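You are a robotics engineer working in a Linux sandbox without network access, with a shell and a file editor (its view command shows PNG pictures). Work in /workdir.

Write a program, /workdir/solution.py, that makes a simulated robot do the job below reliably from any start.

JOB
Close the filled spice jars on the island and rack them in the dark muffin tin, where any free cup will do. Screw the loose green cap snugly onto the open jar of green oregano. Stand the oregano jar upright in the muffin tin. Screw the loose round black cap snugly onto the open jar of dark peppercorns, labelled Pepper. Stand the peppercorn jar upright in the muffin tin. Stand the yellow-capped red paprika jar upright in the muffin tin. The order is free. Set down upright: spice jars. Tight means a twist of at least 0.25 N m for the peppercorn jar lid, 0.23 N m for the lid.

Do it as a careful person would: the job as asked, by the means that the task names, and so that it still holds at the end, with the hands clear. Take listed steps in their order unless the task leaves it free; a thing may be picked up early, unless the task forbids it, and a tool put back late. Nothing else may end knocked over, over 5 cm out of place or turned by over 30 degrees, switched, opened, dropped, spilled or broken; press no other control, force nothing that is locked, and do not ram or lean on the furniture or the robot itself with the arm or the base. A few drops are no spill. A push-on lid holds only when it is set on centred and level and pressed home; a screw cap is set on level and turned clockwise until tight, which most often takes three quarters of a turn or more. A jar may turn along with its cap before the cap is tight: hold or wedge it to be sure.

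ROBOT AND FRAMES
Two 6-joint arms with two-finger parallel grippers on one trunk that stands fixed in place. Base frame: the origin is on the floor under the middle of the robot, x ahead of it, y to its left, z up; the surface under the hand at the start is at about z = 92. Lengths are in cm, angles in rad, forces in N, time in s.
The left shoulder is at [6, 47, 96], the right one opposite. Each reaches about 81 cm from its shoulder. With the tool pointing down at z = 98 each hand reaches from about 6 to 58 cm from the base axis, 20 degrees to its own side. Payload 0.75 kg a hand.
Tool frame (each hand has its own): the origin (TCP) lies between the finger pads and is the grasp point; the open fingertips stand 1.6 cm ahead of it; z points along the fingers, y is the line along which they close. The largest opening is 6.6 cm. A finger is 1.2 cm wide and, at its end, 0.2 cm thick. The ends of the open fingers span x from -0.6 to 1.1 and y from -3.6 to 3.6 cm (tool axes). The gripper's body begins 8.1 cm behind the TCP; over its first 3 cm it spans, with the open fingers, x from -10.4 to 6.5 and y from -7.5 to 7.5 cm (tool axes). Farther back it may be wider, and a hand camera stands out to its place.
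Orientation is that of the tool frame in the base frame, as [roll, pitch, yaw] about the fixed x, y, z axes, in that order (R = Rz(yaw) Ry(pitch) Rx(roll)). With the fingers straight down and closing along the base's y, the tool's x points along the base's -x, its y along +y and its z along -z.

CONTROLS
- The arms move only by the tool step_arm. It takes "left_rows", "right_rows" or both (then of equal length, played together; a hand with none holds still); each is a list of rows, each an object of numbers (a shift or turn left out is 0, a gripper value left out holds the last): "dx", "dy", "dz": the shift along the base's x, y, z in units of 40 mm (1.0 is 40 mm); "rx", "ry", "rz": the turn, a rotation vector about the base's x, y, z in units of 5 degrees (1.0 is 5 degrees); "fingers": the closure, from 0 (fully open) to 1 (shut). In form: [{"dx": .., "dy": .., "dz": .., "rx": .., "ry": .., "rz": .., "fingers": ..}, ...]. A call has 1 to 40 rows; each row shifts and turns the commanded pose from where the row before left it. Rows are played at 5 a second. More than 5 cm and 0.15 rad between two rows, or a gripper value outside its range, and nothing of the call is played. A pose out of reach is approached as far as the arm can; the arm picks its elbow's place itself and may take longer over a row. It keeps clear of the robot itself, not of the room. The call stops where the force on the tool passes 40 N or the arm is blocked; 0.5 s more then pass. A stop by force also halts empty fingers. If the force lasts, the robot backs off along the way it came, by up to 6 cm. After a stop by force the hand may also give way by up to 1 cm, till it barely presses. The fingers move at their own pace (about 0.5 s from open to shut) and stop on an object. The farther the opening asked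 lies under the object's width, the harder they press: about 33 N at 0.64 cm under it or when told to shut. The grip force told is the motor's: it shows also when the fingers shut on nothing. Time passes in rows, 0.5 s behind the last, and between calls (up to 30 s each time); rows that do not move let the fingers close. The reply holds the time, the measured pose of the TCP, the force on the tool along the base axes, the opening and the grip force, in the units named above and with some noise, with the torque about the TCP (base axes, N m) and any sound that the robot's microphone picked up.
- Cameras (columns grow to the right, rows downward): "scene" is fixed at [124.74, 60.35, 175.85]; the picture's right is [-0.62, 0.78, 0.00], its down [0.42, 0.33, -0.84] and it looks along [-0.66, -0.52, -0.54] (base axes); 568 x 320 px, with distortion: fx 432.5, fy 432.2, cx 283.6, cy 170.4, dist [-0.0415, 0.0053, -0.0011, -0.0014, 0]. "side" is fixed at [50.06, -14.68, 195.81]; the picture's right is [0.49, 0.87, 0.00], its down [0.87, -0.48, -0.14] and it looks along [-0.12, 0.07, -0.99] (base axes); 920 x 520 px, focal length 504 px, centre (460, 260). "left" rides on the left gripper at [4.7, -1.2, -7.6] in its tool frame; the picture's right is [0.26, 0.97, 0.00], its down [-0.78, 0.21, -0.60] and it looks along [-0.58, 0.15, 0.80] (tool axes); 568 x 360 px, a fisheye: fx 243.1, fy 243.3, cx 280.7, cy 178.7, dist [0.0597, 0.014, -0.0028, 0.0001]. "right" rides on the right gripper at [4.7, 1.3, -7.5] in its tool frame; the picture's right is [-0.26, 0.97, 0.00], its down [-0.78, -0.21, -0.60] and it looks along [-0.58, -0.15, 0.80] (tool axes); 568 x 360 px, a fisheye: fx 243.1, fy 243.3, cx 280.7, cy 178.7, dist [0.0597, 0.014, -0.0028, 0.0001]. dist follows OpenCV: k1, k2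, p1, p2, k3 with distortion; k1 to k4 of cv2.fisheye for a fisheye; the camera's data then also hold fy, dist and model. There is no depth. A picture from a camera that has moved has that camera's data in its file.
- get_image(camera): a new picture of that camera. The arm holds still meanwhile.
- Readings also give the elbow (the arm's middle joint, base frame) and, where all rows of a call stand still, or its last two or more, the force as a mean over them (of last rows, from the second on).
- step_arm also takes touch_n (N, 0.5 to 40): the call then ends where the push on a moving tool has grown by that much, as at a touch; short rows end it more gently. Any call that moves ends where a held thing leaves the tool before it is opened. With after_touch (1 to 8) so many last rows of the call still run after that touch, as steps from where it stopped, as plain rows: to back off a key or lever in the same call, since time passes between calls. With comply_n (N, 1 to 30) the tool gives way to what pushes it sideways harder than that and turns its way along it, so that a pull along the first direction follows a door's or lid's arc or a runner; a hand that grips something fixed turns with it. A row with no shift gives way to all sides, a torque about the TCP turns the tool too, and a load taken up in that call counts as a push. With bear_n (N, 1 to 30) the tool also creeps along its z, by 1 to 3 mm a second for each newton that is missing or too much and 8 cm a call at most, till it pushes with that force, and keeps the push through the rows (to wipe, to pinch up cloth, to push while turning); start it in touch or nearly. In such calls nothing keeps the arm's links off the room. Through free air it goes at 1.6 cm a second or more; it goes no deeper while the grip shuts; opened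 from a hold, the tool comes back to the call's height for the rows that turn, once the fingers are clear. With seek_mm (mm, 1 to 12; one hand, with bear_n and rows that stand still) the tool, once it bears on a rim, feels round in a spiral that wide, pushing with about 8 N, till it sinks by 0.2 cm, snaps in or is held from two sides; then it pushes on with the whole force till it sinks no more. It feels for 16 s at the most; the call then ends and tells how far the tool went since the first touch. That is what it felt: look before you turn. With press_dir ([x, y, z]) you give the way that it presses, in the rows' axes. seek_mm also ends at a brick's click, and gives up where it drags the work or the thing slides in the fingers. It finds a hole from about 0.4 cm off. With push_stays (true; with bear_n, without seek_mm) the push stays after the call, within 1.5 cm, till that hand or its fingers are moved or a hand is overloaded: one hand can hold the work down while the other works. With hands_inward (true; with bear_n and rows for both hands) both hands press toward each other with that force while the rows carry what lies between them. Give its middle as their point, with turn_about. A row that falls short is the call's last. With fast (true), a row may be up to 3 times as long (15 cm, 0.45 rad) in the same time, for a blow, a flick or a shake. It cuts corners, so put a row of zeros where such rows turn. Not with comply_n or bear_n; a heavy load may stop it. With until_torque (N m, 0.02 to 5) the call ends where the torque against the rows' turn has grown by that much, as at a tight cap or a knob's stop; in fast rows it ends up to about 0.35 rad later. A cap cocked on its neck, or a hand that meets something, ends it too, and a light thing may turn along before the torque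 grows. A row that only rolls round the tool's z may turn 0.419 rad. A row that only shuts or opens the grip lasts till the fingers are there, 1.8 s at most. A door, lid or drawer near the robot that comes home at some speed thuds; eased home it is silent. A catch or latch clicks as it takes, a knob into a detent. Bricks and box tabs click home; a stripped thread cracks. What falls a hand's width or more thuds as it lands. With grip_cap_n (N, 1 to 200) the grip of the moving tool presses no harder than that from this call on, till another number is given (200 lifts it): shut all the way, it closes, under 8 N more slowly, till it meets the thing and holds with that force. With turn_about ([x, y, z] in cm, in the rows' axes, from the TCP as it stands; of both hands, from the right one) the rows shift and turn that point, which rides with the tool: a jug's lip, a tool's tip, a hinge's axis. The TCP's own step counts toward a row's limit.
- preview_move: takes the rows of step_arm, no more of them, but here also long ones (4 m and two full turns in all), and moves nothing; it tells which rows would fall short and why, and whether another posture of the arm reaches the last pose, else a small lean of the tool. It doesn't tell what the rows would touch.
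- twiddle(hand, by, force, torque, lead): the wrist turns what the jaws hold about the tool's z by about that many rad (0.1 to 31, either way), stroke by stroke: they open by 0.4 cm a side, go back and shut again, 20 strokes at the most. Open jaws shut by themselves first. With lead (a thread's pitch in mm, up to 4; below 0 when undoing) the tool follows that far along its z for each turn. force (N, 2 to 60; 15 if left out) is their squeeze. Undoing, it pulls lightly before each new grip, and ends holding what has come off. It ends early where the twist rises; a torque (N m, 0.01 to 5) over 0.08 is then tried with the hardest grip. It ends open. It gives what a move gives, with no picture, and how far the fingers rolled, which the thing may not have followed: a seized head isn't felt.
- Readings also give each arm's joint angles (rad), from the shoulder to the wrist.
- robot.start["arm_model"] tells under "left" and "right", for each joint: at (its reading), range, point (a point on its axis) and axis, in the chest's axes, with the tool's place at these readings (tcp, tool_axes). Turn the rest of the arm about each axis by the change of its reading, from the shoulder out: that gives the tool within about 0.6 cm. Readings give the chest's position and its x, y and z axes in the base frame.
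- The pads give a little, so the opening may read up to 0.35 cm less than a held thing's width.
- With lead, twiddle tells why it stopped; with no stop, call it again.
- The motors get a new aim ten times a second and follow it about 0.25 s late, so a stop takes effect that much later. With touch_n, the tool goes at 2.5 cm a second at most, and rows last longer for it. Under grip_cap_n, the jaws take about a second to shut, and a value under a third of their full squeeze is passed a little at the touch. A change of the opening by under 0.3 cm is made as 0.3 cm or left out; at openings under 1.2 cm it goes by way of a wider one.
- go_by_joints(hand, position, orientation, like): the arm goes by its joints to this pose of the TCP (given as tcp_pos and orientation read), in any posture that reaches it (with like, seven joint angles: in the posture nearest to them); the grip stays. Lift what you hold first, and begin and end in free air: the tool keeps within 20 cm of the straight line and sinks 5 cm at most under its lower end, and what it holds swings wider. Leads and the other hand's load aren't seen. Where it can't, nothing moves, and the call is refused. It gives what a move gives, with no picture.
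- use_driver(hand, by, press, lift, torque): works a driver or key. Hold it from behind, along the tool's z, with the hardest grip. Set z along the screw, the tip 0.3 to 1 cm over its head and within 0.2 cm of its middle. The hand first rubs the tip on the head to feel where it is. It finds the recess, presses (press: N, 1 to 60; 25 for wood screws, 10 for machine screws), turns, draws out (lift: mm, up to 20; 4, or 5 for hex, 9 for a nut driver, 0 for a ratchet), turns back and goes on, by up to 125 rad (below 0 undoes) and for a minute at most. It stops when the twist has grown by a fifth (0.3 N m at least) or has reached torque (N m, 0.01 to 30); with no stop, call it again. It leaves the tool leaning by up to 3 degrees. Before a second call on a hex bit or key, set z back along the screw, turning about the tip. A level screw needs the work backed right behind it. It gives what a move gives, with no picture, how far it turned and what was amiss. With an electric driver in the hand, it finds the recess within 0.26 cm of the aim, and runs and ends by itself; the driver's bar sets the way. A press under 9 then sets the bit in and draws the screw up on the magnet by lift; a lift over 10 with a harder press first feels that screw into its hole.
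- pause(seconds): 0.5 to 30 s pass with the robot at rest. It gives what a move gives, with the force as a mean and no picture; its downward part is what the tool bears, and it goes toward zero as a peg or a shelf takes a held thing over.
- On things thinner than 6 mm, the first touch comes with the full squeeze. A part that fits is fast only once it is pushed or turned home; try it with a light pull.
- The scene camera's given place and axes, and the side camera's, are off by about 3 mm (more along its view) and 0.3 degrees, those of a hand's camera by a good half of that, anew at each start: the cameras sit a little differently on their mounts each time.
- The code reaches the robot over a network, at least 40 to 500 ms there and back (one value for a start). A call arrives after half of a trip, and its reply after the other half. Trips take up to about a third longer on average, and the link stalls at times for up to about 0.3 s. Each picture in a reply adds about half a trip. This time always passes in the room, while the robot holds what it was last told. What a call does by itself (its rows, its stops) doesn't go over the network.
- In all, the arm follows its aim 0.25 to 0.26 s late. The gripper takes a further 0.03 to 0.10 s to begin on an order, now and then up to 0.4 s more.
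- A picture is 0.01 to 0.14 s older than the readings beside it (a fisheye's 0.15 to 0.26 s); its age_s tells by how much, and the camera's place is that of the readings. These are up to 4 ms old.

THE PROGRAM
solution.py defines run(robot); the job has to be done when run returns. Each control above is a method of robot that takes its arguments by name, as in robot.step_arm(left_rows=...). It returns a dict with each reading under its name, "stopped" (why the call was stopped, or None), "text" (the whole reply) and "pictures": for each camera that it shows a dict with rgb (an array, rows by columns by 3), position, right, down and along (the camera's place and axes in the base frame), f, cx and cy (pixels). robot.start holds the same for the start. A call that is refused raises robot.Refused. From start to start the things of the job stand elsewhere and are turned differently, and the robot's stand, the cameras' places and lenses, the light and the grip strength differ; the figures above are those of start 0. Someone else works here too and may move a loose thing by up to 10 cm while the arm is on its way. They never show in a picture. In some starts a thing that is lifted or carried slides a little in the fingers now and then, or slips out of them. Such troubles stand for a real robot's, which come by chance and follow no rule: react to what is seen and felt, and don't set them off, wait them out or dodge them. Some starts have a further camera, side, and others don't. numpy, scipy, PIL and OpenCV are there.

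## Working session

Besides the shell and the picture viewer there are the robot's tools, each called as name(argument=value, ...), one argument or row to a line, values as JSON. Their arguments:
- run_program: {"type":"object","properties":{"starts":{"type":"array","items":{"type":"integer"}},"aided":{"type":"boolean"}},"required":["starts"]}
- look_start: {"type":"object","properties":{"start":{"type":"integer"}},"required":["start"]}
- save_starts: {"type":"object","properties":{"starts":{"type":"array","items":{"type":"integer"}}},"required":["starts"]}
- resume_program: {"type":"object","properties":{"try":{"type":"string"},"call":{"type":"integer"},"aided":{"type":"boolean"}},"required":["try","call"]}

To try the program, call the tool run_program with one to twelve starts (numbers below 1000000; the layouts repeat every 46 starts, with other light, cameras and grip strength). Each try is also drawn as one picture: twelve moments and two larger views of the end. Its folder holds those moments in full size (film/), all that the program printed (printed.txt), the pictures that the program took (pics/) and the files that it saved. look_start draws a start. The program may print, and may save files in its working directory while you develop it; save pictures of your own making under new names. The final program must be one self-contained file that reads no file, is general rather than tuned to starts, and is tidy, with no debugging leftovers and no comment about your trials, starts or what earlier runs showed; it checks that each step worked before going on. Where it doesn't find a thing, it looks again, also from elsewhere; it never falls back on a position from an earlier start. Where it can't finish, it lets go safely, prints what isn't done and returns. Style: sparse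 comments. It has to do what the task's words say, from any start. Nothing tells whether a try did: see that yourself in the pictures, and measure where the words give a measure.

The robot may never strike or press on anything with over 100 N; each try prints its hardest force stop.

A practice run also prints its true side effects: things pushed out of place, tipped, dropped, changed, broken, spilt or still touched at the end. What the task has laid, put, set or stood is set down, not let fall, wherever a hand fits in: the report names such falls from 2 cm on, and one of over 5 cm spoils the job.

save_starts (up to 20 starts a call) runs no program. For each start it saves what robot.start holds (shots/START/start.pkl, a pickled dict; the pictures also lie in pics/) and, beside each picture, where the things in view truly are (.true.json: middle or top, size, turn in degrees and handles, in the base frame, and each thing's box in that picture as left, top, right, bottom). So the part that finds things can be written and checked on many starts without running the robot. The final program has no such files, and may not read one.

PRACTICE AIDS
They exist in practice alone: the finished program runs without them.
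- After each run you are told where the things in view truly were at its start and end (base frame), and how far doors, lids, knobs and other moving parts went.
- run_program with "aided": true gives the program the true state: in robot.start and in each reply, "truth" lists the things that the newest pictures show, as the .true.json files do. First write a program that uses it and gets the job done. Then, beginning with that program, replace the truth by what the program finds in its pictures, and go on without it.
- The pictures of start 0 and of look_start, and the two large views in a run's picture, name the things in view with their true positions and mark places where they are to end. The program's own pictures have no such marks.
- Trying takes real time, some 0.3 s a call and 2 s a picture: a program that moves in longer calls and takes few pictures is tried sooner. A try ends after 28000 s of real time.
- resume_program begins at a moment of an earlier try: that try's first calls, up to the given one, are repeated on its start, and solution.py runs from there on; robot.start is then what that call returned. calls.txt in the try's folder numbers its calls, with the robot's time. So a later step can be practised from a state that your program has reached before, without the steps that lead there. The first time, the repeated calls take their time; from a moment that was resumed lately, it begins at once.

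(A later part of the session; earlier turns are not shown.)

```bash
cd /workdir/dev/src; wc -l *; cat 1_base.py 2_arm.py
```

```text
   74 1_base.py
  220 2_arm.py
  161 3_view.py
  140 4_tin.py
  249 5_things.py
  174 6_world.py
  329 7_plan.py
  318 8_eyes.py
  397 9_job.py
 2062 total
"""Caps the two open spice jars and racks all three jars in the muffin tin. Lengths in cm, angles in rad."""
import contextlib
import copy
import itertools
from dataclasses import dataclass, replace

import cv2
import numpy as np
from scipy import ndimage
from scipy.optimize import least_squares
from scipy.spatial import distance
from scipy.spatial.transform import Rotation

DEG = np.pi / 180
UP = np.array([0, 0, 1.])
DOWN = 90 * DEG
TABLE = 92.0


class Trouble(Exception):
    """A step did not work out."""


def rot(v):
    return Rotation.from_rotvec(v).as_matrix()


def rotvec(R):
    return Rotation.from_matrix(R).as_rotvec()


def rz(a):
    c, s = np.cos(a), np.sin(a)
    return np.array([[c, -s, 0], [s, c, 0], [0, 0, 1]])


def ry(a):
    c, s = np.cos(a), np.sin(a)
    return np.array([[c, 0, s], [0, 1, 0], [-s, 0, c]])


def wrap(a):
    return (a + np.pi) % (2 * np.pi) - np.pi


def norm(v):
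    return np.linalg.norm(v, axis=-1)


def unit(v):
    return v / (norm(v)[..., None] + 1e-12)


def at(xy, z):
    return np.array([xy[0], xy[1], z], float)


def circle(n):
    a = np.arange(n) * 2 * np.pi / n
    return np.stack([np.cos(a), np.sin(a), 0 * a], 1)


def aim(heading, pitch, roll=0.0):
    """Tool axes for fingers that point along the heading, pitched below the horizon."""
    return rz(heading) @ ry(np.pi / 2 + pitch) @ rz(roll)


def sample(image, uv):
    uv = np.asarray(uv, np.float32)
    flat = uv.reshape(-1, uv.shape[-2], 2)
    out = cv2.remap(image, flat, None, cv2.INTER_LINEAR, borderMode=cv2.BORDER_REPLICATE)
    return out.reshape(uv.shape[:-1] + image.shape[2:])


# ---------------------------------------------------------------- arms

# Joints: waist, shoulder, elbow, forearm roll, wrist pitch, tool roll.
JOINT_LOW = np.array([-3.0, -1.75, 0.55, -3.0, -1.75, -2.95])
JOINT_HIGH = np.array([3.0, 1.17, 2.95, 3.0, 2.15, 2.95])
PLAY = np.array([.002, .016, .006, .002, .004, .002])  # lag of a joint behind its aim, from friction
STIFFNESS = np.array([150, 130, 330, np.inf, 70, np.inf])  # N m per rad
SHORT = "out of reach"


def split(row):
    """A row in as many equal parts as its length calls for."""
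    shift, turn = (norm(np.array([row.get(kind + axis, 0) for axis in "xyz"])) for kind in "dr")
    n = int(max(shift / 1.2, turn / 1.68)) + 1
    return [{name: value / n for name, value in row.items()}] * n


def halved(path):
    """The same way in twice as many steps."""
    return path[:1] + [q for a, b in zip(path, path[1:]) for q in ((a + b) / 2, b)]


class Link:
    """The robot's calls, with the newest readings."""

    def __init__(self, robot):
        self.robot = robot
        self.last = robot.start

    def call(self, name, **args):
        try:
            reply = getattr(self.robot, name)(**args)
        except self.robot.Refused as why:
            raise Trouble(f"{name} was refused: {why}")
        if "left_tcp_pos" in reply:
            self.last = reply
        return reply


class Arm:
    def __init__(self, link, name):
        self.link, self.name = link, name
        model = link.last["arm_model"][name]
        points = np.array(model["point"])
        upper = points[3] - points[1]
        self.shoulder = points[1] + link.last["chest position"]
        self.lengths = norm(np.array([upper, points[5] - points[3], model["tcp"] - points[5]]))
        self.bend = np.arctan2(upper @ np.cross(model["axis"][1], UP), upper[2]) - model["at"][1]
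        g = np.sign(model["axis"][0][2])
        self.signs = np.array([g, 1, 1, g, 1, g])
        self.side = np.sign(self.shoulder[1])
        self.home = self.read("joint angles")
        self.zero = np.zeros(6)  # true minus read joint angles
        self.play = np.zeros(6)
        self.load = None

    def read(self, what):
        return np.array(self.link.last[f"{self.name}_{what}"], float)

    def opening(self):
        return float(self.read("opening"))

    def force(self):
        return self.read("mean force" if f"{self.name}_mean force" in self.link.last else "ft_force")

    def joints(self):
        return self.read("joint angles")[[0, 1, 3, 4, 5, 6]] * self.signs + self.zero

    def chain(self, q):
        """Elbow, wrist, TCP and tool axes."""
        waist = rz(q[0])
        elbow = self.shoulder + waist @ ry(q[1] + self.bend)[:, 2] * self.lengths[0]
        fore = waist @ ry(q[1] + q[2])
        wrist = elbow + fore[:, 2] * self.lengths[1]
        R = fore @ rz(q[3]) @ ry(q[4]) @ rz(q[5])
        return elbow, wrist, wrist + R[:, 2] * self.lengths[2], R

    def pose(self, q=None):
        return self.chain(self.joints() if q is None else q)[2:]

    def solve(self, p, R):
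        """Joint angles for a pose, with the forearm rolled least."""
        a, b, c = self.lengths
        w = p - R[:, 2] * c - self.shoulder
        d = np.clip(norm(w), 1, a + b - .01)
        q0 = np.arctan2(w[1], w[0])
        q1 = np.arccos(w[2] / norm(w)) - np.arccos((a * a + d * d - b * b) / (2 * a * d)) - self.bend
        q2 = np.arccos((d * d - a * a - b * b) / (2 * a * b)) + self.bend
        M = (rz(q0) @ ry(q1 + q2)).T @ R
        q3 = np.arctan(M[1, 2] * M[0, 2] / (M[0, 2] ** 2 + 1e-6))
        M = rz(-q3) @ M
        return np.array([q0, q1, q2, q3, np.arctan2(M[0, 2], M[2, 2]), np.arctan2(M[1, 0], M[1, 1])])

    @staticmethod
    def allows(q, slack=0.0):
        return bool(np.all(q > JOINT_LOW - slack * np.eye(6)[2]) and np.all(q < JOINT_HIGH))

    def heading(self, p):
        return np.arctan2(p[1] - self.shoulder[1], p[0] - self.shoulder[0])

    def reach(self, p):
        return norm(np.asarray(p)[..., :2] - self.shoulder[:2])

    def polar(self, heading, radius, z):
        return at(self.shoulder[:2] + radius * np.array([np.cos(heading), np.sin(heading)]), z)

    def slack(self, limit=1):
        """How far the motors' aim lies from the joints, judged by the torque they spend."""
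        q = self.joints()
        elbow, wrist, _, _ = self.chain(q)
        F, across = self.force() / 100, rz(q[0])[:, 1]
        about_shoulder = np.cross(wrist - self.shoulder, F)
        pitch_axis = (rz(q[0]) @ ry(q[1] + q[2]) @ rz(q[3]))[:, 1]
        torque = np.array([about_shoulder[2], about_shoulder @ across - .35, np.cross(wrist - elbow, F) @ across,
                           0, self.read("moment") @ pitch_axis, 0])
        return np.where(np.isfinite(STIFFNESS), np.clip(-torque / STIFFNESS, -limit * PLAY, limit * PLAY), self.play)

    def send(self, rows, **options):
        rows = [part for row in rows for part in split(row)]
        for i in range(0, len(rows), 40):
            reply = self.link.call("step_arm", **{f"{self.name}_rows": rows[i:i + 40]}, **options)
            if reply["stopped"] or SHORT in reply["text"]:
                return reply["stopped"] or SHORT
        return None

    def row(self, q0, q1):
        (a, A), (b, B) = self.pose(q0 - self.zero), self.pose(q1 - self.zero)
        values = [*(b - a) / 4, *rotvec(B @ A.T) / (5 * DEG)]
        return dict(zip(("dx", "dy", "dz", "rx", "ry", "rz"), map(float, values)))

    def rows(self, path):
        """Rows for joint waypoints, leading each joint by its play."""
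        self.play = self.slack()
        q, rows = path[0], []
        for ahead in path[1:]:
            before = q + self.play
            self.play = np.clip(self.play + np.where(abs(ahead - q) > .0015, np.sign(ahead - q), 0), -PLAY, PLAY)
            q = ahead
            rows.append(self.row(before, q + self.play))
        return rows

    def follow(self, path):
        """Plays joint waypoints. Where a row falls short, as it may with the wrist straight, goes on from there."""
        for _ in range(5):
            stopped = self.send(self.rows(path))
            if stopped != SHORT:
                break
            q = self.joints()
            ahead = path[min(norm((path - q)[:, [0, 1, 2, 4]]).argmin() + 1, len(path) - 1):]
            path = [*np.linspace(q, ahead[0], 6), *ahead[1:]]
        return stopped

    def line(self, start, end, step=2.0):
        (a, A), (b, B) = start, end
        turn = rotvec(B @ A.T)
        n = int(max(1, np.ceil(norm(b - a) / step), np.ceil(norm(turn) / .125)))
        return [self.solve(a + (b - a) * t, rot(turn * t) @ A) for t in np.linspace(0, 1, n + 1)]

    def arc(self, q0, q1, bulge=(0, 0), step=3.0):
        """Poses on an arc round the shoulder, whose middle is pushed aside by the bulge."""
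        ends = np.array([[self.heading(p), self.reach(p), p[2]] for p, _ in (self.pose(q0), self.pose(q1))])

        def waypoint(t):
            return (self.polar(*ends[0] + t * (ends[1] - ends[0])) + at(bulge, 0) * np.sin(np.pi * t),
                    self.pose(q0 + t * (q1 - q0))[1])

        poses = [waypoint(t) for t in np.linspace(0, 1, 5)]
        n = 4 * max(max(norm(b - a) / step, norm(rotvec(B @ A.T)) / .11) for (a, A), (b, B) in zip(poses, poses[1:]))
        return [waypoint(t) for t in np.linspace(0, 1, int(n) + 2)]

    def through(self, poses, step=3.0):
        return [self.solve(*poses[0])] + [q for pair in zip(poses, poses[1:]) for q in self.line(*pair, 1.2 * step)[1:]]

    def swing_to(self, q):
        self.follow(self.through(self.arc(self.joints(), q)))

    def drawn_in(self, p, R):
        """The pose itself, or if it is beyond an easy reach, the same drawn in towards the shoulder."""
        w = p - R[:, 2] * self.lengths[2] - self.shoulder
        excess = norm(w[:2]) - np.sqrt(max(58.6 ** 2 - w[2] ** 2, 0))
        return p - max(excess, 0) * at(unit(w[:2]), 0), R

    def rest(self):
        heading = self.side * 25 * DEG
        return self.polar(heading, 25, TABLE + 24), aim(heading, DOWN)

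    def park(self):
        self.swing_to(self.solve(*self.rest()))

    def untwist(self):
        """Turns a forearm that has rolled over back again. The tool ends where it is."""
        self.link.call("go_by_joints", hand=self.name, position=self.read("tcp_pos").tolist(),
                       orientation=self.read("orientation").tolist(), like=self.home.tolist())

    def move(self, p, R, step=2.0):
        return self.follow(self.line(self.pose(), (p, R), step))

    def settle(self, p, R, within=.13, tries=7):
        for _ in range(tries):
            a, A = self.pose()
            if norm((p - a) * [1, 1, .5]) < within and norm(rotvec(R @ A.T)) < 4 * within * DEG:
                return
            self.move(p, R)

    def roll(self, angle, step, **options):
        """Turns the tool about its own axis."""
        turn = self.pose(self.joints() - self.zero)[1][:, 2] * step / (5 * DEG)
        return self.send([dict(zip(("rx", "ry", "rz"), map(float, turn)))] * round(angle / step), **options)

    def relax(self):
        """Brings the aim back to where the arm is, so that it neither creeps nor presses."""
        q = self.joints()
        self.send([self.row(q + self.slack(4), q), {}])
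        self.play[:] = 0

    def fingers(self, closure):
        self.send([{"fingers": float(closure)}, {}])
        return self.opening()
```

```bash
cd /workdir/dev/src; cat 3_view.py 4_tin.py
```

```text
# ---------------------------------------------------------------- pictures

LENS = (4.72, 1.25, -7.53)  # the right hand's camera in its tool frame; the left one is its mirror image
FINGER_HULLS = (
    np.array([(x, y, 1.65) for x in (-.2, .95) for y in (0, .25)]
             + [(x, y, -4.8) for x in (-1.5, 2.7) for y in (0, 3.2)]),
    np.array([(x, y, z) for x in (-2, 2.7) for y in (0, 3.5) for z in (-4.6, -10)]),
)


class Camera:
    """A camera and its errors: six joint zeros if it rides on an arm, then a turn and a shift on its mount."""

    def __init__(self, name, arm=None):
        self.name, self.arm = name, arm
        self.errors = np.zeros(12)
        self.mount, self.counter_shade = None, None
        self.spread = (np.r_[np.array([1.7, .5, .5, 3, 3, 4, .2, .2, .2]) * DEG, .13, .13, .22] if arm
                       else np.r_[np.zeros(6), np.full(3, .3 * DEG), np.full(3, .35)])

    def correct(self, errors):
        self.errors = errors
        if self.arm:
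            self.arm.zero = errors[:6]


class View:
    """One picture with its lens, its place and the parts that the robot hides."""

    def __init__(self, picture, camera):
        self.camera, arm = camera, camera.arm
        self.log = np.log(picture["rgb"].astype(np.float32) + 6)
        self.grey = np.ascontiguousarray(self.log.mean(2))
        self.colours, self.fields = None, {}
        self.focal = np.array([picture["f"], picture.get("fy", picture["f"])])
        self.centre = np.array([picture["cx"], picture["cy"]])
        self.fisheye = picture.get("model") == "fisheye"
        self.dist = np.array(picture.get("dist", [0] * 5), float)
        u, _, v = np.linalg.svd(np.column_stack([picture["right"], picture["down"], picture["along"]]))
        self.joints = arm.joints() - arm.zero if arm else np.zeros(6)
        if camera.mount is None:
            place = np.array(LENS) * [1, -arm.side, 1] if arm else np.array(picture["position"])
            camera.mount = place, self.carrier(self.joints)[1].T @ u @ v
        self.recalibrate()
        self.hidden = np.ones(self.grey.shape, np.uint8)
        self.hidden[3:-3, 3:-3] = 0
        if arm:
            self.hide_fingers(arm)

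    def carrier(self, q):
        return self.camera.arm.pose(q) if self.camera.arm else (np.zeros(3), np.eye(3))

    def placed(self, errors, q=None):
        p, R = self.carrier(self.joints + errors[:6] if q is None else q)
        place, axes = self.camera.mount
        return p + R @ (place + errors[9:]), R @ rot(errors[6:9]) @ axes

    def recalibrate(self):
        self.pos, self.R = self.placed(self.camera.errors)

    def project(self, points, pos=None, R=None):
        q = (points - (self.pos if pos is None else pos)) @ (self.R if R is None else R)
        x, y, z = np.moveaxis(q, -1, 0)
        k = self.dist
        if self.fisheye:
            r = np.hypot(x, y) + 1e-9
            t = np.arctan2(r, z)
            s = np.minimum(t * t, 2.5)
            m = t * (1 + s * (k[0] + s * (k[1] + s * (k[2] + s * k[3])))) / r
            u, v = x * m, y * m
        else:
            z = np.maximum(z, 1e-3)
            x, y = np.clip(x / z, -1.5, 1.5), np.clip(y / z, -1.5, 1.5)
            s = x * x + y * y
            m = 1 + s * (k[0] + s * (k[1] + s * k[4]))
            u = x * m + 2 * k[2] * x * y + k[3] * (s + 2 * x * x)
            v = y * m + k[2] * (s + 2 * y * y) + 2 * k[3] * x * y
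        return np.stack([u, v], -1) * self.focal + self.centre

    def sees(self, uv):
        pixel = np.clip(uv + .5, 0, np.array(self.hidden.shape[::-1]) - 1).astype(int)
        return self.hidden[pixel[..., 1], pixel[..., 0]] == 0

    def hide(self, corners, margin=1):
        """Masks the convex body with these corners."""
        t = np.linspace(0, 1, 7)[:, None, None, None]
        points = (corners[:, None] * t + corners[None] * (1 - t)).reshape(-1, 3)
        points = points[unit(points - self.pos) @ self.R[:, 2] > .1]
        if len(points):
            hull = cv2.convexHull(self.project(points).astype(np.int32))
            cv2.fillConvexPoly(self.hidden, hull, 1)
            cv2.polylines(self.hidden, [hull], True, 1, 2 * margin + 1)

    def without(self, bodies):
        view = copy.copy(self)
        view.hidden = self.hidden.copy()
        for body in bodies:
            view.hide(body.corners())
        return view

    def hide_fingers(self, arm):
        p, R = arm.pose()
        for hull, side in itertools.product(FINGER_HULLS, (-1, 1)):
            self.hide(p + ((hull + [0, arm.opening() / 2, 0]) * [1, side, 1]) @ R.T, 5)
        rows, columns = np.indices(self.hidden.shape)
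        self.hidden[np.hypot(columns - self.centre[0], rows - self.centre[1]) > 1.12 * self.focal[0]] = 1

    def hide_arm(self, arm):
        elbow, wrist, p, R = arm.chain(arm.joints())
        cube = np.array(list(itertools.product((-1, 1), repeat=3)))
        base = arm.shoulder - 8 * UP
        for a, b in ((base, arm.shoulder), (arm.shoulder, elbow), (elbow, wrist), (wrist, p - 10 * R[:, 2])):
            self.hide(np.vstack([a + 4.5 * cube, b + 4.5 * cube]))
        wide = arm.opening() / 2
        self.hide(p + np.vstack([cube * [1, wide + .5, 0] + [0, 0, 1.6], cube * [2.7, 7.6, 2.7] - [0, 0, 7.8]]) @ R.T)
        self.hide(p + (cube * [9, 2.4, 3.4] - [2.5, 0, 11]) @ R.T)

    def outline(self, points, tangents, outward, pos=None, R=None):
        """Pixels of edge points and the edges' outward normals in the picture."""
        uv = self.project(points, pos, R)
        along = unit(self.project(points + .02 * tangents, pos, R) - uv)
        normal = along[..., ::-1] * [1, -1]
        flip = np.sign(((self.project(points + .02 * outward, pos, R) - uv) * normal).sum(-1))
        return uv, normal * flip[..., None]

    def find_edges(self, image, uv, normal, reach, least):
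        """Nearest strong rise of the image along each normal: its pixel, and whether there is one."""
        t = np.arange(-reach - 1, reach + 1.01, .25)
        profile = sample(image, uv[:, None] + t[:, None] * normal[:, None])
        rise, t = profile[:, 4:] - profile[:, :-4], t[2:-2]
        k = (rise * np.exp(-.35 * (t / reach) ** 2)).argmax(1)
        found = uv + t[k][:, None] * normal
        return found, (rise[np.arange(len(k)), k] > least) & (k > 0) & (k < len(t) - 1) & self.sees(found)


def slopes(image, blur, scale):
    """Gradient of a picture, saturated so that weak and strong edges count alike."""
    smooth = cv2.GaussianBlur(image, (0, 0), blur)
    g = np.dstack([cv2.Sobel(smooth, cv2.CV_32F, 1, 0), cv2.Sobel(smooth, cv2.CV_32F, 0, 1)]) / 8
    return (g / (norm(g)[..., None] + scale)).astype(np.float32)


class Grid:
    """Cells on a level plane; rows run along x, columns along y."""

    def __init__(self, low, high, cell):
        self.low, self.cell = np.array(low, float), cell
        self.xy = np.stack(np.meshgrid(*[np.arange(a, b, cell) for a, b in zip(low, high)], indexing="ij"), -1)

    def plane(self, z):
        return np.dstack([self.xy, np.full(self.xy.shape[:2], z)])

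    def best(self, score):
        k = np.unravel_index(score.argmax(), score.shape)
        return self.xy[k], float(score[k])

    def lookup(self, values, points):
        k = np.round((points[..., :2] - self.low) / self.cell).astype(int)
        return values[np.clip(k[..., 0], 0, values.shape[0] - 1), np.clip(k[..., 1], 0, values.shape[1] - 1)]


# ---------------------------------------------------------------- the tin

TIN_HALF = np.array([17.5, 13.25])
TIN_TOP = TABLE + 3.12
CUP_FLOOR = TABLE + .4
CUP_RADIUS = 3.5
CUPS = np.array([(8.02 * i, 8.32 * j, 0) for i in (-1.5, -.5, .5, 1.5) for j in (-1, 0, 1)])


@dataclass
class Tin:
    x: float
    y: float
    yaw: float

    @property
    def xy(self):
        return np.array([self.x, self.y])

    def place(self, local):
        return local @ rz(self.yaw).T + [self.x, self.y, TIN_TOP]

    def edges(self):
        """Points on the cups' rims and the outline, their tangents, and normals towards the lighter side."""
        points, normals = [(CUPS[:, None] + CUP_RADIUS * circle(24)).reshape(-1, 3)], [np.tile(circle(24), (12, 1))]
        for out in circle(4):
            side = np.cross(UP, out)
            half = abs(side[:2]) @ TIN_HALF - 3.3
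            points.append(out * (abs(out[:2]) @ TIN_HALF) + np.linspace(-half, half, 22)[:, None] * side)
            normals.append(np.tile(out, (22, 1)))
        normals = np.vstack(normals) @ rz(self.yaw).T
        return self.place(np.vstack(points)), np.cross(UP, normals), normals

    def distance(self, points):
        """Level distance from the outline, negative within."""
        d = abs((points[..., :2] - self.xy) @ rz(self.yaw)[:2, :2]) - TIN_HALF
        return norm(np.maximum(d, 0)) + np.minimum(d.max(-1), 0)

    def corners(self):
        return self.place(np.array(list(itertools.product(*[(-h, h) for h in TIN_HALF], (TABLE - TIN_TOP, 0)))))


def search_tin(views, near=None, blur=1.2):
    """Best match of the tin's edges in the views, anywhere or near a former place, with its score from 0 to 1."""
    grid = Grid(near.xy - 35, near.xy + 35, .5) if near else Grid((20, -85), (115, 85), .5)
    plane, total, weight = grid.plane(TIN_TOP), 0, 0
    for view in views:
        uv = view.project(plane)
        sureness = ((view.pos[2] - TIN_TOP) / norm(view.pos - plane) ** 2) ** 2  # a grazing view errs far
        w = (cv2.erode(view.sees(uv).astype(np.uint8), np.ones((3, 3))) * sureness)[..., None]
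        total, weight = total + w * slopes(sample(view.grey, uv), blur, .02)[..., ::-1], weight + w
    field = (total / (weight + 1e-12)).astype(np.float32)
    best = None, -1
    for yaw in near.yaw + np.arange(-40, 41, 2) * DEG if near else np.arange(0, 180, 2) * DEG:
        points, _, normals = Tin(0, 0, yaw).edges()
        kernel = np.zeros((91, 91, 2), np.float32)
        np.add.at(kernel, tuple(np.round(points[:, :2] / grid.cell + 45).astype(int).T), normals[:, :2] / len(points))
        scores = sum(cv2.filter2D(field[..., k], -1, kernel[..., k], borderType=cv2.BORDER_CONSTANT) for k in (0, 1))
        if near and yaw == near.yaw:  # a shift by one cup fits nearly as well
            scores[norm(grid.xy - near.xy) < 1] *= 1.2
        xy, score = grid.best(scores)
        if score > best[1]:
            best = Tin(*xy, yaw), score
    return best


def turn_to_tin(view, tin):
    """Camera axes that bring the tin's edges onto the picture's, for a hand that is not yet calibrated."""
    points, tangents, outward = (part[::2] for part in tin.edges())
    field = slopes(view.grey, 2, .015) * (view.hidden == 0)[..., None]
    normal = view.outline(points, tangents, outward)[1]
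    steps, best = np.arange(-12, 12.1, .8) * DEG, (-np.inf, None)
    for roll in np.arange(-12, 12.1, 2) * DEG:
        turns = view.R @ rot([(a, b, roll) for a in steps for b in steps])
        scores = (sample(field, view.project(points[None], R=turns)) * normal).sum((1, 2))
        best = max(best, (scores.max(), turns[scores.argmax()]), key=lambda pair: pair[0])
    return best[1]


def match_tin(view, tin, R):
    """The tin's edge pixels in a hand view: which of its points, where, and their normals."""
    points, tangents, outward = tin.edges()
    pos, image = view.pos, cv2.GaussianBlur(view.grey, (0, 0), .7)
    for reach in (7, 5, 4, 3, 2, 2):
        uv, normal = view.outline(points, tangents, outward, pos, R)
        found, good = view.find_edges(image, uv, normal, reach, .025)
        if good.sum() < 50:
            return None

        def misfit(x):
            gap = view.project(points[good], pos + x[3:], rot(x[:3]) @ R) - found[good]
            return np.r_[(gap * normal[good]).sum(1), .15 * (pos + x[3:] - view.pos)]

        fit = least_squares(misfit, np.zeros(6), loss="cauchy", f_scale=.4)
        pos, R = pos + fit.x[3:], rot(fit.x[:3]) @ R
    if np.median(abs(fit.fun)) > .4 or good.sum() < .6 * view.sees(uv).sum():
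        return None
    return good, found[good], normal[good]


def refit_tin(view, tin):
    """The tin as this calibrated view has it, or None if it is not about there."""
    match = match_tin(view, tin, view.R)
    if match is None:
        return None
    good, found, normal = match

    def moved(x):
        return Tin(tin.x + x[0], tin.y + x[1], tin.yaw + x[2] * DEG)

    def misfit(x):
        return np.r_[((view.project(moved(x).edges()[0][good] + x[3] * UP) - found) * normal).sum(1), 3 * x[3]]

    return moved(least_squares(misfit, np.zeros(4), loss="soft_l1", f_scale=.5).x)


def calibrate(matches, tin):
    """Fits the cameras' errors and the tin's place to the tin's edges. Returns the tin."""
    cameras = list(dict.fromkeys(view.camera for view, _ in matches))

    def unpack(x):
        errors = {camera: part * camera.spread for camera, part in zip(cameras, x[3:].reshape(-1, 12))}
        return Tin(tin.x + x[0], tin.y + x[1], tin.yaw + x[2] * DEG), errors

    def cost(x, scale):
        moved, errors = unpack(x)
        points = moved.edges()[0]
        gap = np.concatenate([((view.project(points[good], *view.placed(errors[view.camera])) - found) * normal).sum(1)
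                              for view, (good, found, normal) in matches]) / scale
        return np.r_[scale * np.sign(gap) * np.sqrt(np.log1p(gap * gap)), x[:3] / 2, 1.5 * x[3:]]

    x = np.zeros(3 + 12 * len(cameras))
    for scale in (8, 1.5, .4):
        x = least_squares(cost, x, args=(scale,), ftol=1e-4).x
    fitted, errors = unpack(x)
    for camera in cameras:
        camera.correct(errors[camera])
    return fitted
```

```bash
cd /workdir/dev/src; cat 8_eyes.py
```

```text
# ---------------------------------------------------------------- looking

SURVEY = ((60, 0), (35, 0), (65, 80), (90, 0), (65, -80))  # pitches and rolls of the hand, in degrees


class Moved(Trouble):
    """Something is no longer where the plan had it."""


class Eyes:
    def __init__(self, link, world):
        self.link, self.world = link, world
        arms, pictures = {arm.name: arm for arm in world.arms}, link.last["pictures"]
        self.cameras = {name: Camera(name, arms.get(name)) for name in pictures}
        self.lens = {arm: View(pictures[arm.name], self.cameras[arm.name]) for arm in world.arms}

    def picture(self, name):
        view = View(self.link.call("get_image", camera=name)["pictures"][name], self.cameras[name])
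        for arm in self.world.arms:
            if arm is not view.camera.arm:
                view.hide_arm(arm)
        if self.world.counter:
            classify(view, self.world.counter.points, self.world.standing() + self.world.loads())
        return view

    def look(self, arm):
        self.link.call("pause", seconds=.5)
        return self.picture(arm.name)

    def overview(self):
        return (self.picture(name) for name, camera in self.cameras.items() if not camera.arm)

    def look_from_above(self, arm, points, pitch, roll=0):
        """A picture from well above the counter, from where the hand's camera sees these points best."""
        lens, best = self.lens[arm], (-1, None)
        room = cv2.distanceTransform(1 - lens.hidden, cv2.DIST_L2, 3)
        for turn, radius, z in itertools.product(np.arange(-30, 31, 10) * DEG, range(26, 64, 6), (113, 117, 122, 128)):
            heading = arm.heading(points.mean(0)) + turn
            q = arm.solve(arm.polar(heading, radius, z), aim(heading, pitch * DEG, roll * DEG))
            if arm.allows(q) and q[2] > .8 and arm_points(arm, q)[:, 2].min() > TABLE + 18:
                pos, R = lens.placed(lens.camera.errors, q)
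                size = np.sqrt(pos[2] - points[:, 2]) / norm(points - pos) ** 1.5
                score = np.minimum(sample(room, lens.project(points, pos, R)), 25) @ size
                best = max(best, (score, q), key=lambda pair: pair[0])
        arm.swing_to(best[1])
        return self.look(arm)

    def first_tin(self, fixed, attempt):
        """The tin as the fixed cameras have it. If they are unsure, and at every other attempt, the hands look for it."""
        tin, score = (None, -1) if attempt % 2 else search_tin(fixed)
        for arm in self.world.arms:
            if score < .55:
                view = self.look_from_above(arm, Tin(62, 0, 90 * DEG).edges()[0], 50 + 10 * (attempt % 3))
                tin, score = max((tin, score), search_tin([view], blur=1.6), key=lambda pair: pair[1])
                arm.park()
        return tin

    def calibrate_all(self, attempt):
        """Finds the tin and calibrates all cameras and both arms on it. Returns the views taken."""
        arms = self.world.arms
        for camera in self.cameras.values():
            camera.correct(np.zeros(12))
        for arm in arms:
            arm.park()
        views = list(self.overview())
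        tin = self.first_tin(views, attempt)
        matches = [(view, match) for view in views if (match := match_tin(view, tin, view.R))]
        for arm in arms:
            own = []
            for pitch, roll in np.roll(SURVEY, -attempt, 0):
                views.append(self.look_from_above(arm, tin.edges()[0], pitch, roll))
                match = match_tin(views[-1], tin, turn_to_tin(views[-1], tin))
                if match:
                    own.append((views[-1], match))
                    calibrate(own, tin)
            arm.park()
            matches += own
        for _ in range(2):
            if min(sum(view.camera.arm is arm for view, _ in matches) for arm in arms) < 3:
                raise Trouble("the cameras do not agree on the muffin tin")
            tin = calibrate(matches, tin)
            for view in views:
                view.recalibrate()
            matches = [(view, match) for view in views if (match := match_tin(view, tin, view.R))]
        self.world.tin = tin
        self.check_tin()
        return views

    def survey(self, attempt):
        """Calibrates, maps the counter and finds the things on it."""
        world, views = self.world, self.calibrate_all(attempt)
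        tin = world.tin
        points = Grid(tin.xy - 30, tin.xy + 30, 1).plane(TABLE).reshape(-1, 3)
        for view in views:
            classify(view, points[abs(tin.distance(points) - 6) < 4], [tin])
        world.counter = Counter(views, tin)
        views += self.scan()
        self.find(views)
        world.counter = Counter(views, tin, world.standing())

    def scan(self, places=((20, 80), (-5, 65))):
        """Pictures of the strip of counter between the robot and the tin."""
        views, tin = [], self.world.tin
        for arm in self.world.arms:
            for middle, pitch in places:
                points = Grid((tin.x - 33, -16), (tin.x - 14, 17), 3).plane(TABLE + 3).reshape(-1, 3)
                views.append(self.look_from_above(arm, points + [0, arm.side * middle, 0], pitch))
            arm.park()
        return views

    def search(self, attempt):
        """Finds the tin and all loose things anew, from other places at each attempt."""
        views = [*self.overview(), *self.scan((((25, 75), (0, 70)), ((35, 60), (12, 90), (-15, 55)))[attempt % 2])]
        self.world.move_tin(self.tin_in(views))
        self.find(views)

    def spot(self, views, thing):
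        """The place where the views show the thing's colours and edges best: how well, and where."""
        world, grid = self.world, Grid((20, -80), (85, 80), .6)
        votes, best = vote(views, thing, grid, world.tin, world.standing()), (.05, None)
        votes *= (world.counter.grid.lookup(world.counter.inside, grid.xy) > 1.5) & (world.tin.distance(grid.xy) > 1.5)
        for other in world.standing():
            votes[norm(grid.xy - other.xy) < 3.5] = 0
        for _ in range(3):
            xy, score = grid.best(votes)
            votes[norm(grid.xy - xy) < 4] = 0
            if score > .25:
                near = sorted(views, key=lambda view: norm(view.pos - at(xy, TABLE)))
                fits = sorted(itertools.islice(filter(None, (self.examine(view, thing, xy) for view in near)), 5),
                              key=lambda pair: -pair[0])
                if fits:
                    best = max(best, (score * np.mean([fit for fit, _ in fits[:3]]), fits[0][1]), key=lambda pair: pair[0])
        return best

    def find(self, views):
        """Places all things that are not known to be racked."""
        world = self.world
        last = {jar: jar.xy for jar in world.jars if not jar.confirmed}
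        for jar in last:
            jar.xy, jar.base, jar.cup, jar.fallen = None, TABLE, None, None
        for cap in world.caps:
            cap.xy = None
        for jar, xy in last.items():
            if jar.tight and xy is not None and world.tin.distance(xy) < 2:
                self.find_in_tin(views, jar, xy)
            else:
                self.find_on_counter(views, jar)

    def place(self, views, jar):
        """Looks for the jar on the counter: upright or else, if it is capped, on its side. Returns how well it shows."""
        jar.xy, jar.fallen = None, None
        best = *self.spot(views, jar), None
        for jar.fallen in np.arange(0, 360, 15) * DEG if best[0] < .25 and jar.capped and jar.touched else ():
            score, xy = self.spot(views, jar)
            best = max(best, (.8 * score, xy, jar.fallen), key=lambda option: option[0])
        score, jar.xy, jar.fallen = best
        return score

    def find_on_counter(self, views, jar):
        """Places the jar and its cap, and tells whether a cap that was brought to it sits on it."""
        if jar.offered and not jar.tight:
            jar.wear_cap(jar.closed_height + .2)
            if self.place(views, jar) < max(.15, self.spot(views, jar.cap)[0]):
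                jar.lose_cap()
                jar.xy = None
        if jar.xy is None:
            self.place(views, jar)
        if not jar.capped:
            jar.cap.xy = self.spot(views, jar.cap)[1]

    def find_in_tin(self, views, jar, xy):
        """Looks for the jar in the cups near xy, then on the counter. If it is not seen, the nearest cup is kept clear."""
        world = self.world
        places, taken = world.tin.place(CUPS)[:, :2], [other.cup for other in world.jars]
        cups = [int(k) for k in np.argsort(norm(places - xy)) if k not in taken][:4]
        arm = min(world.arms, key=lambda arm: arm.reach(xy))
        close = [self.look_from_above(arm, at(xy, TIN_TOP + 5) + 6 * circle(6), pitch) for pitch in (45, 70)]
        arm.park()
        for cup in cups:
            jar.xy, jar.base, jar.cup = places[cup], CUP_FLOOR, cup
            jar.confirmed = any(self.stands(view, jar) for view in close)
            if jar.confirmed:
                return
        jar.base, jar.cup = TABLE, None
        if self.place(views + close, jar) < .2:
            jar.xy, jar.base, jar.cup, jar.fallen = places[cups[0]], CUP_FLOOR, cups[0], None

    def clear_view(self, view, thing, xy):
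        """The view without whatever stands before the thing."""
        nearer = [t for t in self.world.standing() if t is not thing and norm(t.xy - view.pos[:2]) < norm(xy - view.pos[:2])]
        return view.without(nearer + self.world.loads())

    def examine(self, view, thing, xy, reach=2.1):
        """How well the thing fits near xy and where exactly, or None if the view cannot tell."""
        view, foot = self.clear_view(view, thing, xy), thing.foot(xy)
        if shows(view, thing, foot) is None:
            return None
        ray, ways = unit(thing.grip_point(xy) - view.pos), np.eye(3)[:2]
        if ray[2] > -.35:  # a level view says little about distance
            ways, reach = np.array([unit(np.cross(UP, ray)), UP]), (reach, .6)
        found, fit = fit_shape(view, thing.shape, foot, thing.axes, ways, reach)
        return fit * (shows(view, thing, found) or 0), xy + (found - foot)[:2]

    def align(self, view, jar):
        """Corrects which way a fallen jar points."""
        fits = []
        for jar.fallen in jar.fallen + np.arange(-15, 16, 2.5) * DEG:
            fits.append((*(self.examine(view, jar, jar.xy, 1.05) or (0, jar.xy)), jar.fallen))
        _, jar.xy, jar.fallen = max(fits, key=lambda fit: fit[0])

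    def check_others(self, view, target):
        for thing in self.world.loose():
            if thing is not target and thing.xy is not None and norm(thing.xy - view.pos[:2]) < 30:
                clear = self.clear_view(view, thing, thing.xy)
                shades = [shows(clear, thing, thing.foot() + shift) for shift in circle(5)]
                if None not in shades and max(shades) < .15:
                    raise Moved(f"the {thing.name} is not where it was")

    def tin_in(self, views):
        """The tin as these views have it, near its former place. If it does not show, it is taken to be still there."""
        world = self.world
        bare = [view.without([jar for jar in world.jars if jar.racked] + world.loads()) for view in views]
        tin, score = search_tin(bare, world.tin)
        return next(filter(None, (refit_tin(view, tin) for view in bare)), tin) if score > .25 else world.tin

    def check_tin(self):
        """Makes sure with the fixed cameras that the tin is still in its place."""
        views = []
        for view in self.overview():
            views.append(view)
            tin = self.tin_in(views)
            if norm(tin.corners() - self.world.tin.corners()).max() < 1.6:
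                return
        self.world.move_tin(tin)
        raise Moved("the muffin tin is not where it was")

    def refine_tin(self, view):
        world = self.world
        world.move_tin(refit_tin(view.without(world.standing() + world.loads()), world.tin) or world.tin)

    def locate(self, view, thing):
        """Corrects the thing's place from a close view. Returns by how much."""
        others, before = [t for t in self.world.standing() if t is not thing], thing.xy
        if thing.fallen is not None:
            self.align(view, thing)
        grid = Grid(thing.xy - 12, thing.xy + 12, .4)
        votes = vote([view], thing, grid, self.world.tin, others + self.world.loads())
        best = .13, None
        for trust, xy, reach in ((1.55, thing.xy, .75), (1.1, thing.xy, 2.1), (1, grid.best(votes)[0], 2.1)):
            fit, xy = self.examine(view, thing, xy, reach) or (0, xy)
            if all(norm(xy - other.xy) > 2.5 for other in others):
                best = max(best, (trust * fit, xy), key=lambda pair: pair[0])
        if best[1] is None:
            raise Moved(f"the {thing.name} is not where it was")
        thing.xy = best[1]
        return norm(thing.xy - before)

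    def stands(self, view, jar):
        """Whether the racked jar's cap is seen right above its cup."""
        cup = at(self.world.tin.place(CUPS[jar.cup]), jar.base)
        return fit_shape(self.clear_view(view, jar, jar.xy), jar.top, cup, reach=1.05)[1] > .33

    def check_racked(self, view, jar):
        jar.confirmed = self.stands(view, jar) or fit_shape(view, [jar.label], jar.foot(), reach=.6)[1] > .4
        if not jar.confirmed:
            raise Moved(f"the {jar.name} cannot be made out in its cup")

    def note_jar(self, view, load):
        """Keeps the look of a held jar, to tell later whether it has moved in the fingers."""
        load.shape = load.thing.shape + (Pattern(view, load.thing.radius, (.3, 7.6), *load.placed()),)
        load.fit = fit_shape(view, load.shape, *load.placed(), np.zeros((1, 3)), 0)[1]

    def track_jar(self, view, load):
        """Corrects how the held jar sits in the fingers; unseen, it is taken to hang by its top. Returns the change."""
        (foot, axes), (p, R) = load.placed(), load.arm.pose()
        across = unit(np.cross(R[:, 1], p - view.pos))
        ways = np.array([.6 * across, 2 * np.cross(across, R[:, 1]), R[:, 1]])

        def best(foot, axes, tilts, reach):
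            fits = [(*fit_shape(view, load.shape, p + turn @ (foot - p), turn @ axes, ways, reach), turn @ axes)
                    for turn in rot(np.outer(tilts, R[:, 1]) * DEG)]
            return max(fits, key=lambda fit: fit[1] - .1 * norm(fit[2][:, 2] - axes[:, 2]))

        still = fit_shape(view, load.shape, foot, axes, ways / 2, 0)[1]
        if still > max(.8 * load.fit, .25):
            return 0
        taken, upright = load.placed(as_taken=True)
        found, _, turned = best(taken - 2 * upright[:, 2], upright, np.arange(-30, 31, 6), (6, 1.5, 0))
        found, fit, turned = best(found, turned, np.arange(-4.5, 5, 1.5), (.6, .3, 0))
        label = load.shape[-1:]
        before, after = (fit_shape(view, label, *place, ways / 2, 0)[1] for place in ((foot, axes), (found, turned)))
        if max(fit, still) < min(.22, .7 * load.fit) and before < .35:
            load.put(taken - (load.thing.height - load.thing.grip_height - .5) * upright[:, 2], upright[:, 2])
            load.seen = False
        elif fit > still + .07 and after > before - .06:  # the label has to have moved along
            load.put(found, turned[:, 2])
            load.seen = True
            self.note_jar(view, load)
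        elif load.seen:
            load.fit = still
        return norm(load.placed()[0] - foot)

    def track_cap(self, view, load):
        """Corrects how the held cap sits in the fingers, against its first clear picture. Returns the change."""
        (foot, axes), (p, R) = load.placed(), load.arm.pose()
        axis = axes[:, 2]
        found, fit = fit_shape(view, load.shape, foot - .15 * axis, axes, axes.T, (.45, .3, .75))
        if load.sighted is None:
            if fit > .45:
                load.fit, load.sighted = fit, (found - p) @ R
                load.put(fit_shape(view, load.shape, foot, axes, axes.T[:2], .45)[0], axis)
            return 0
        still = fit_shape(view, load.shape, p + R @ load.sighted, axes, axes.T, 0)[1]
        if fit < max(.8 * load.fit, still + .08):
            return 0
        shift = (found - p) @ R - load.sighted
        load.foot, load.sighted = load.foot + shift, load.sighted + shift
        return norm(shift)
```

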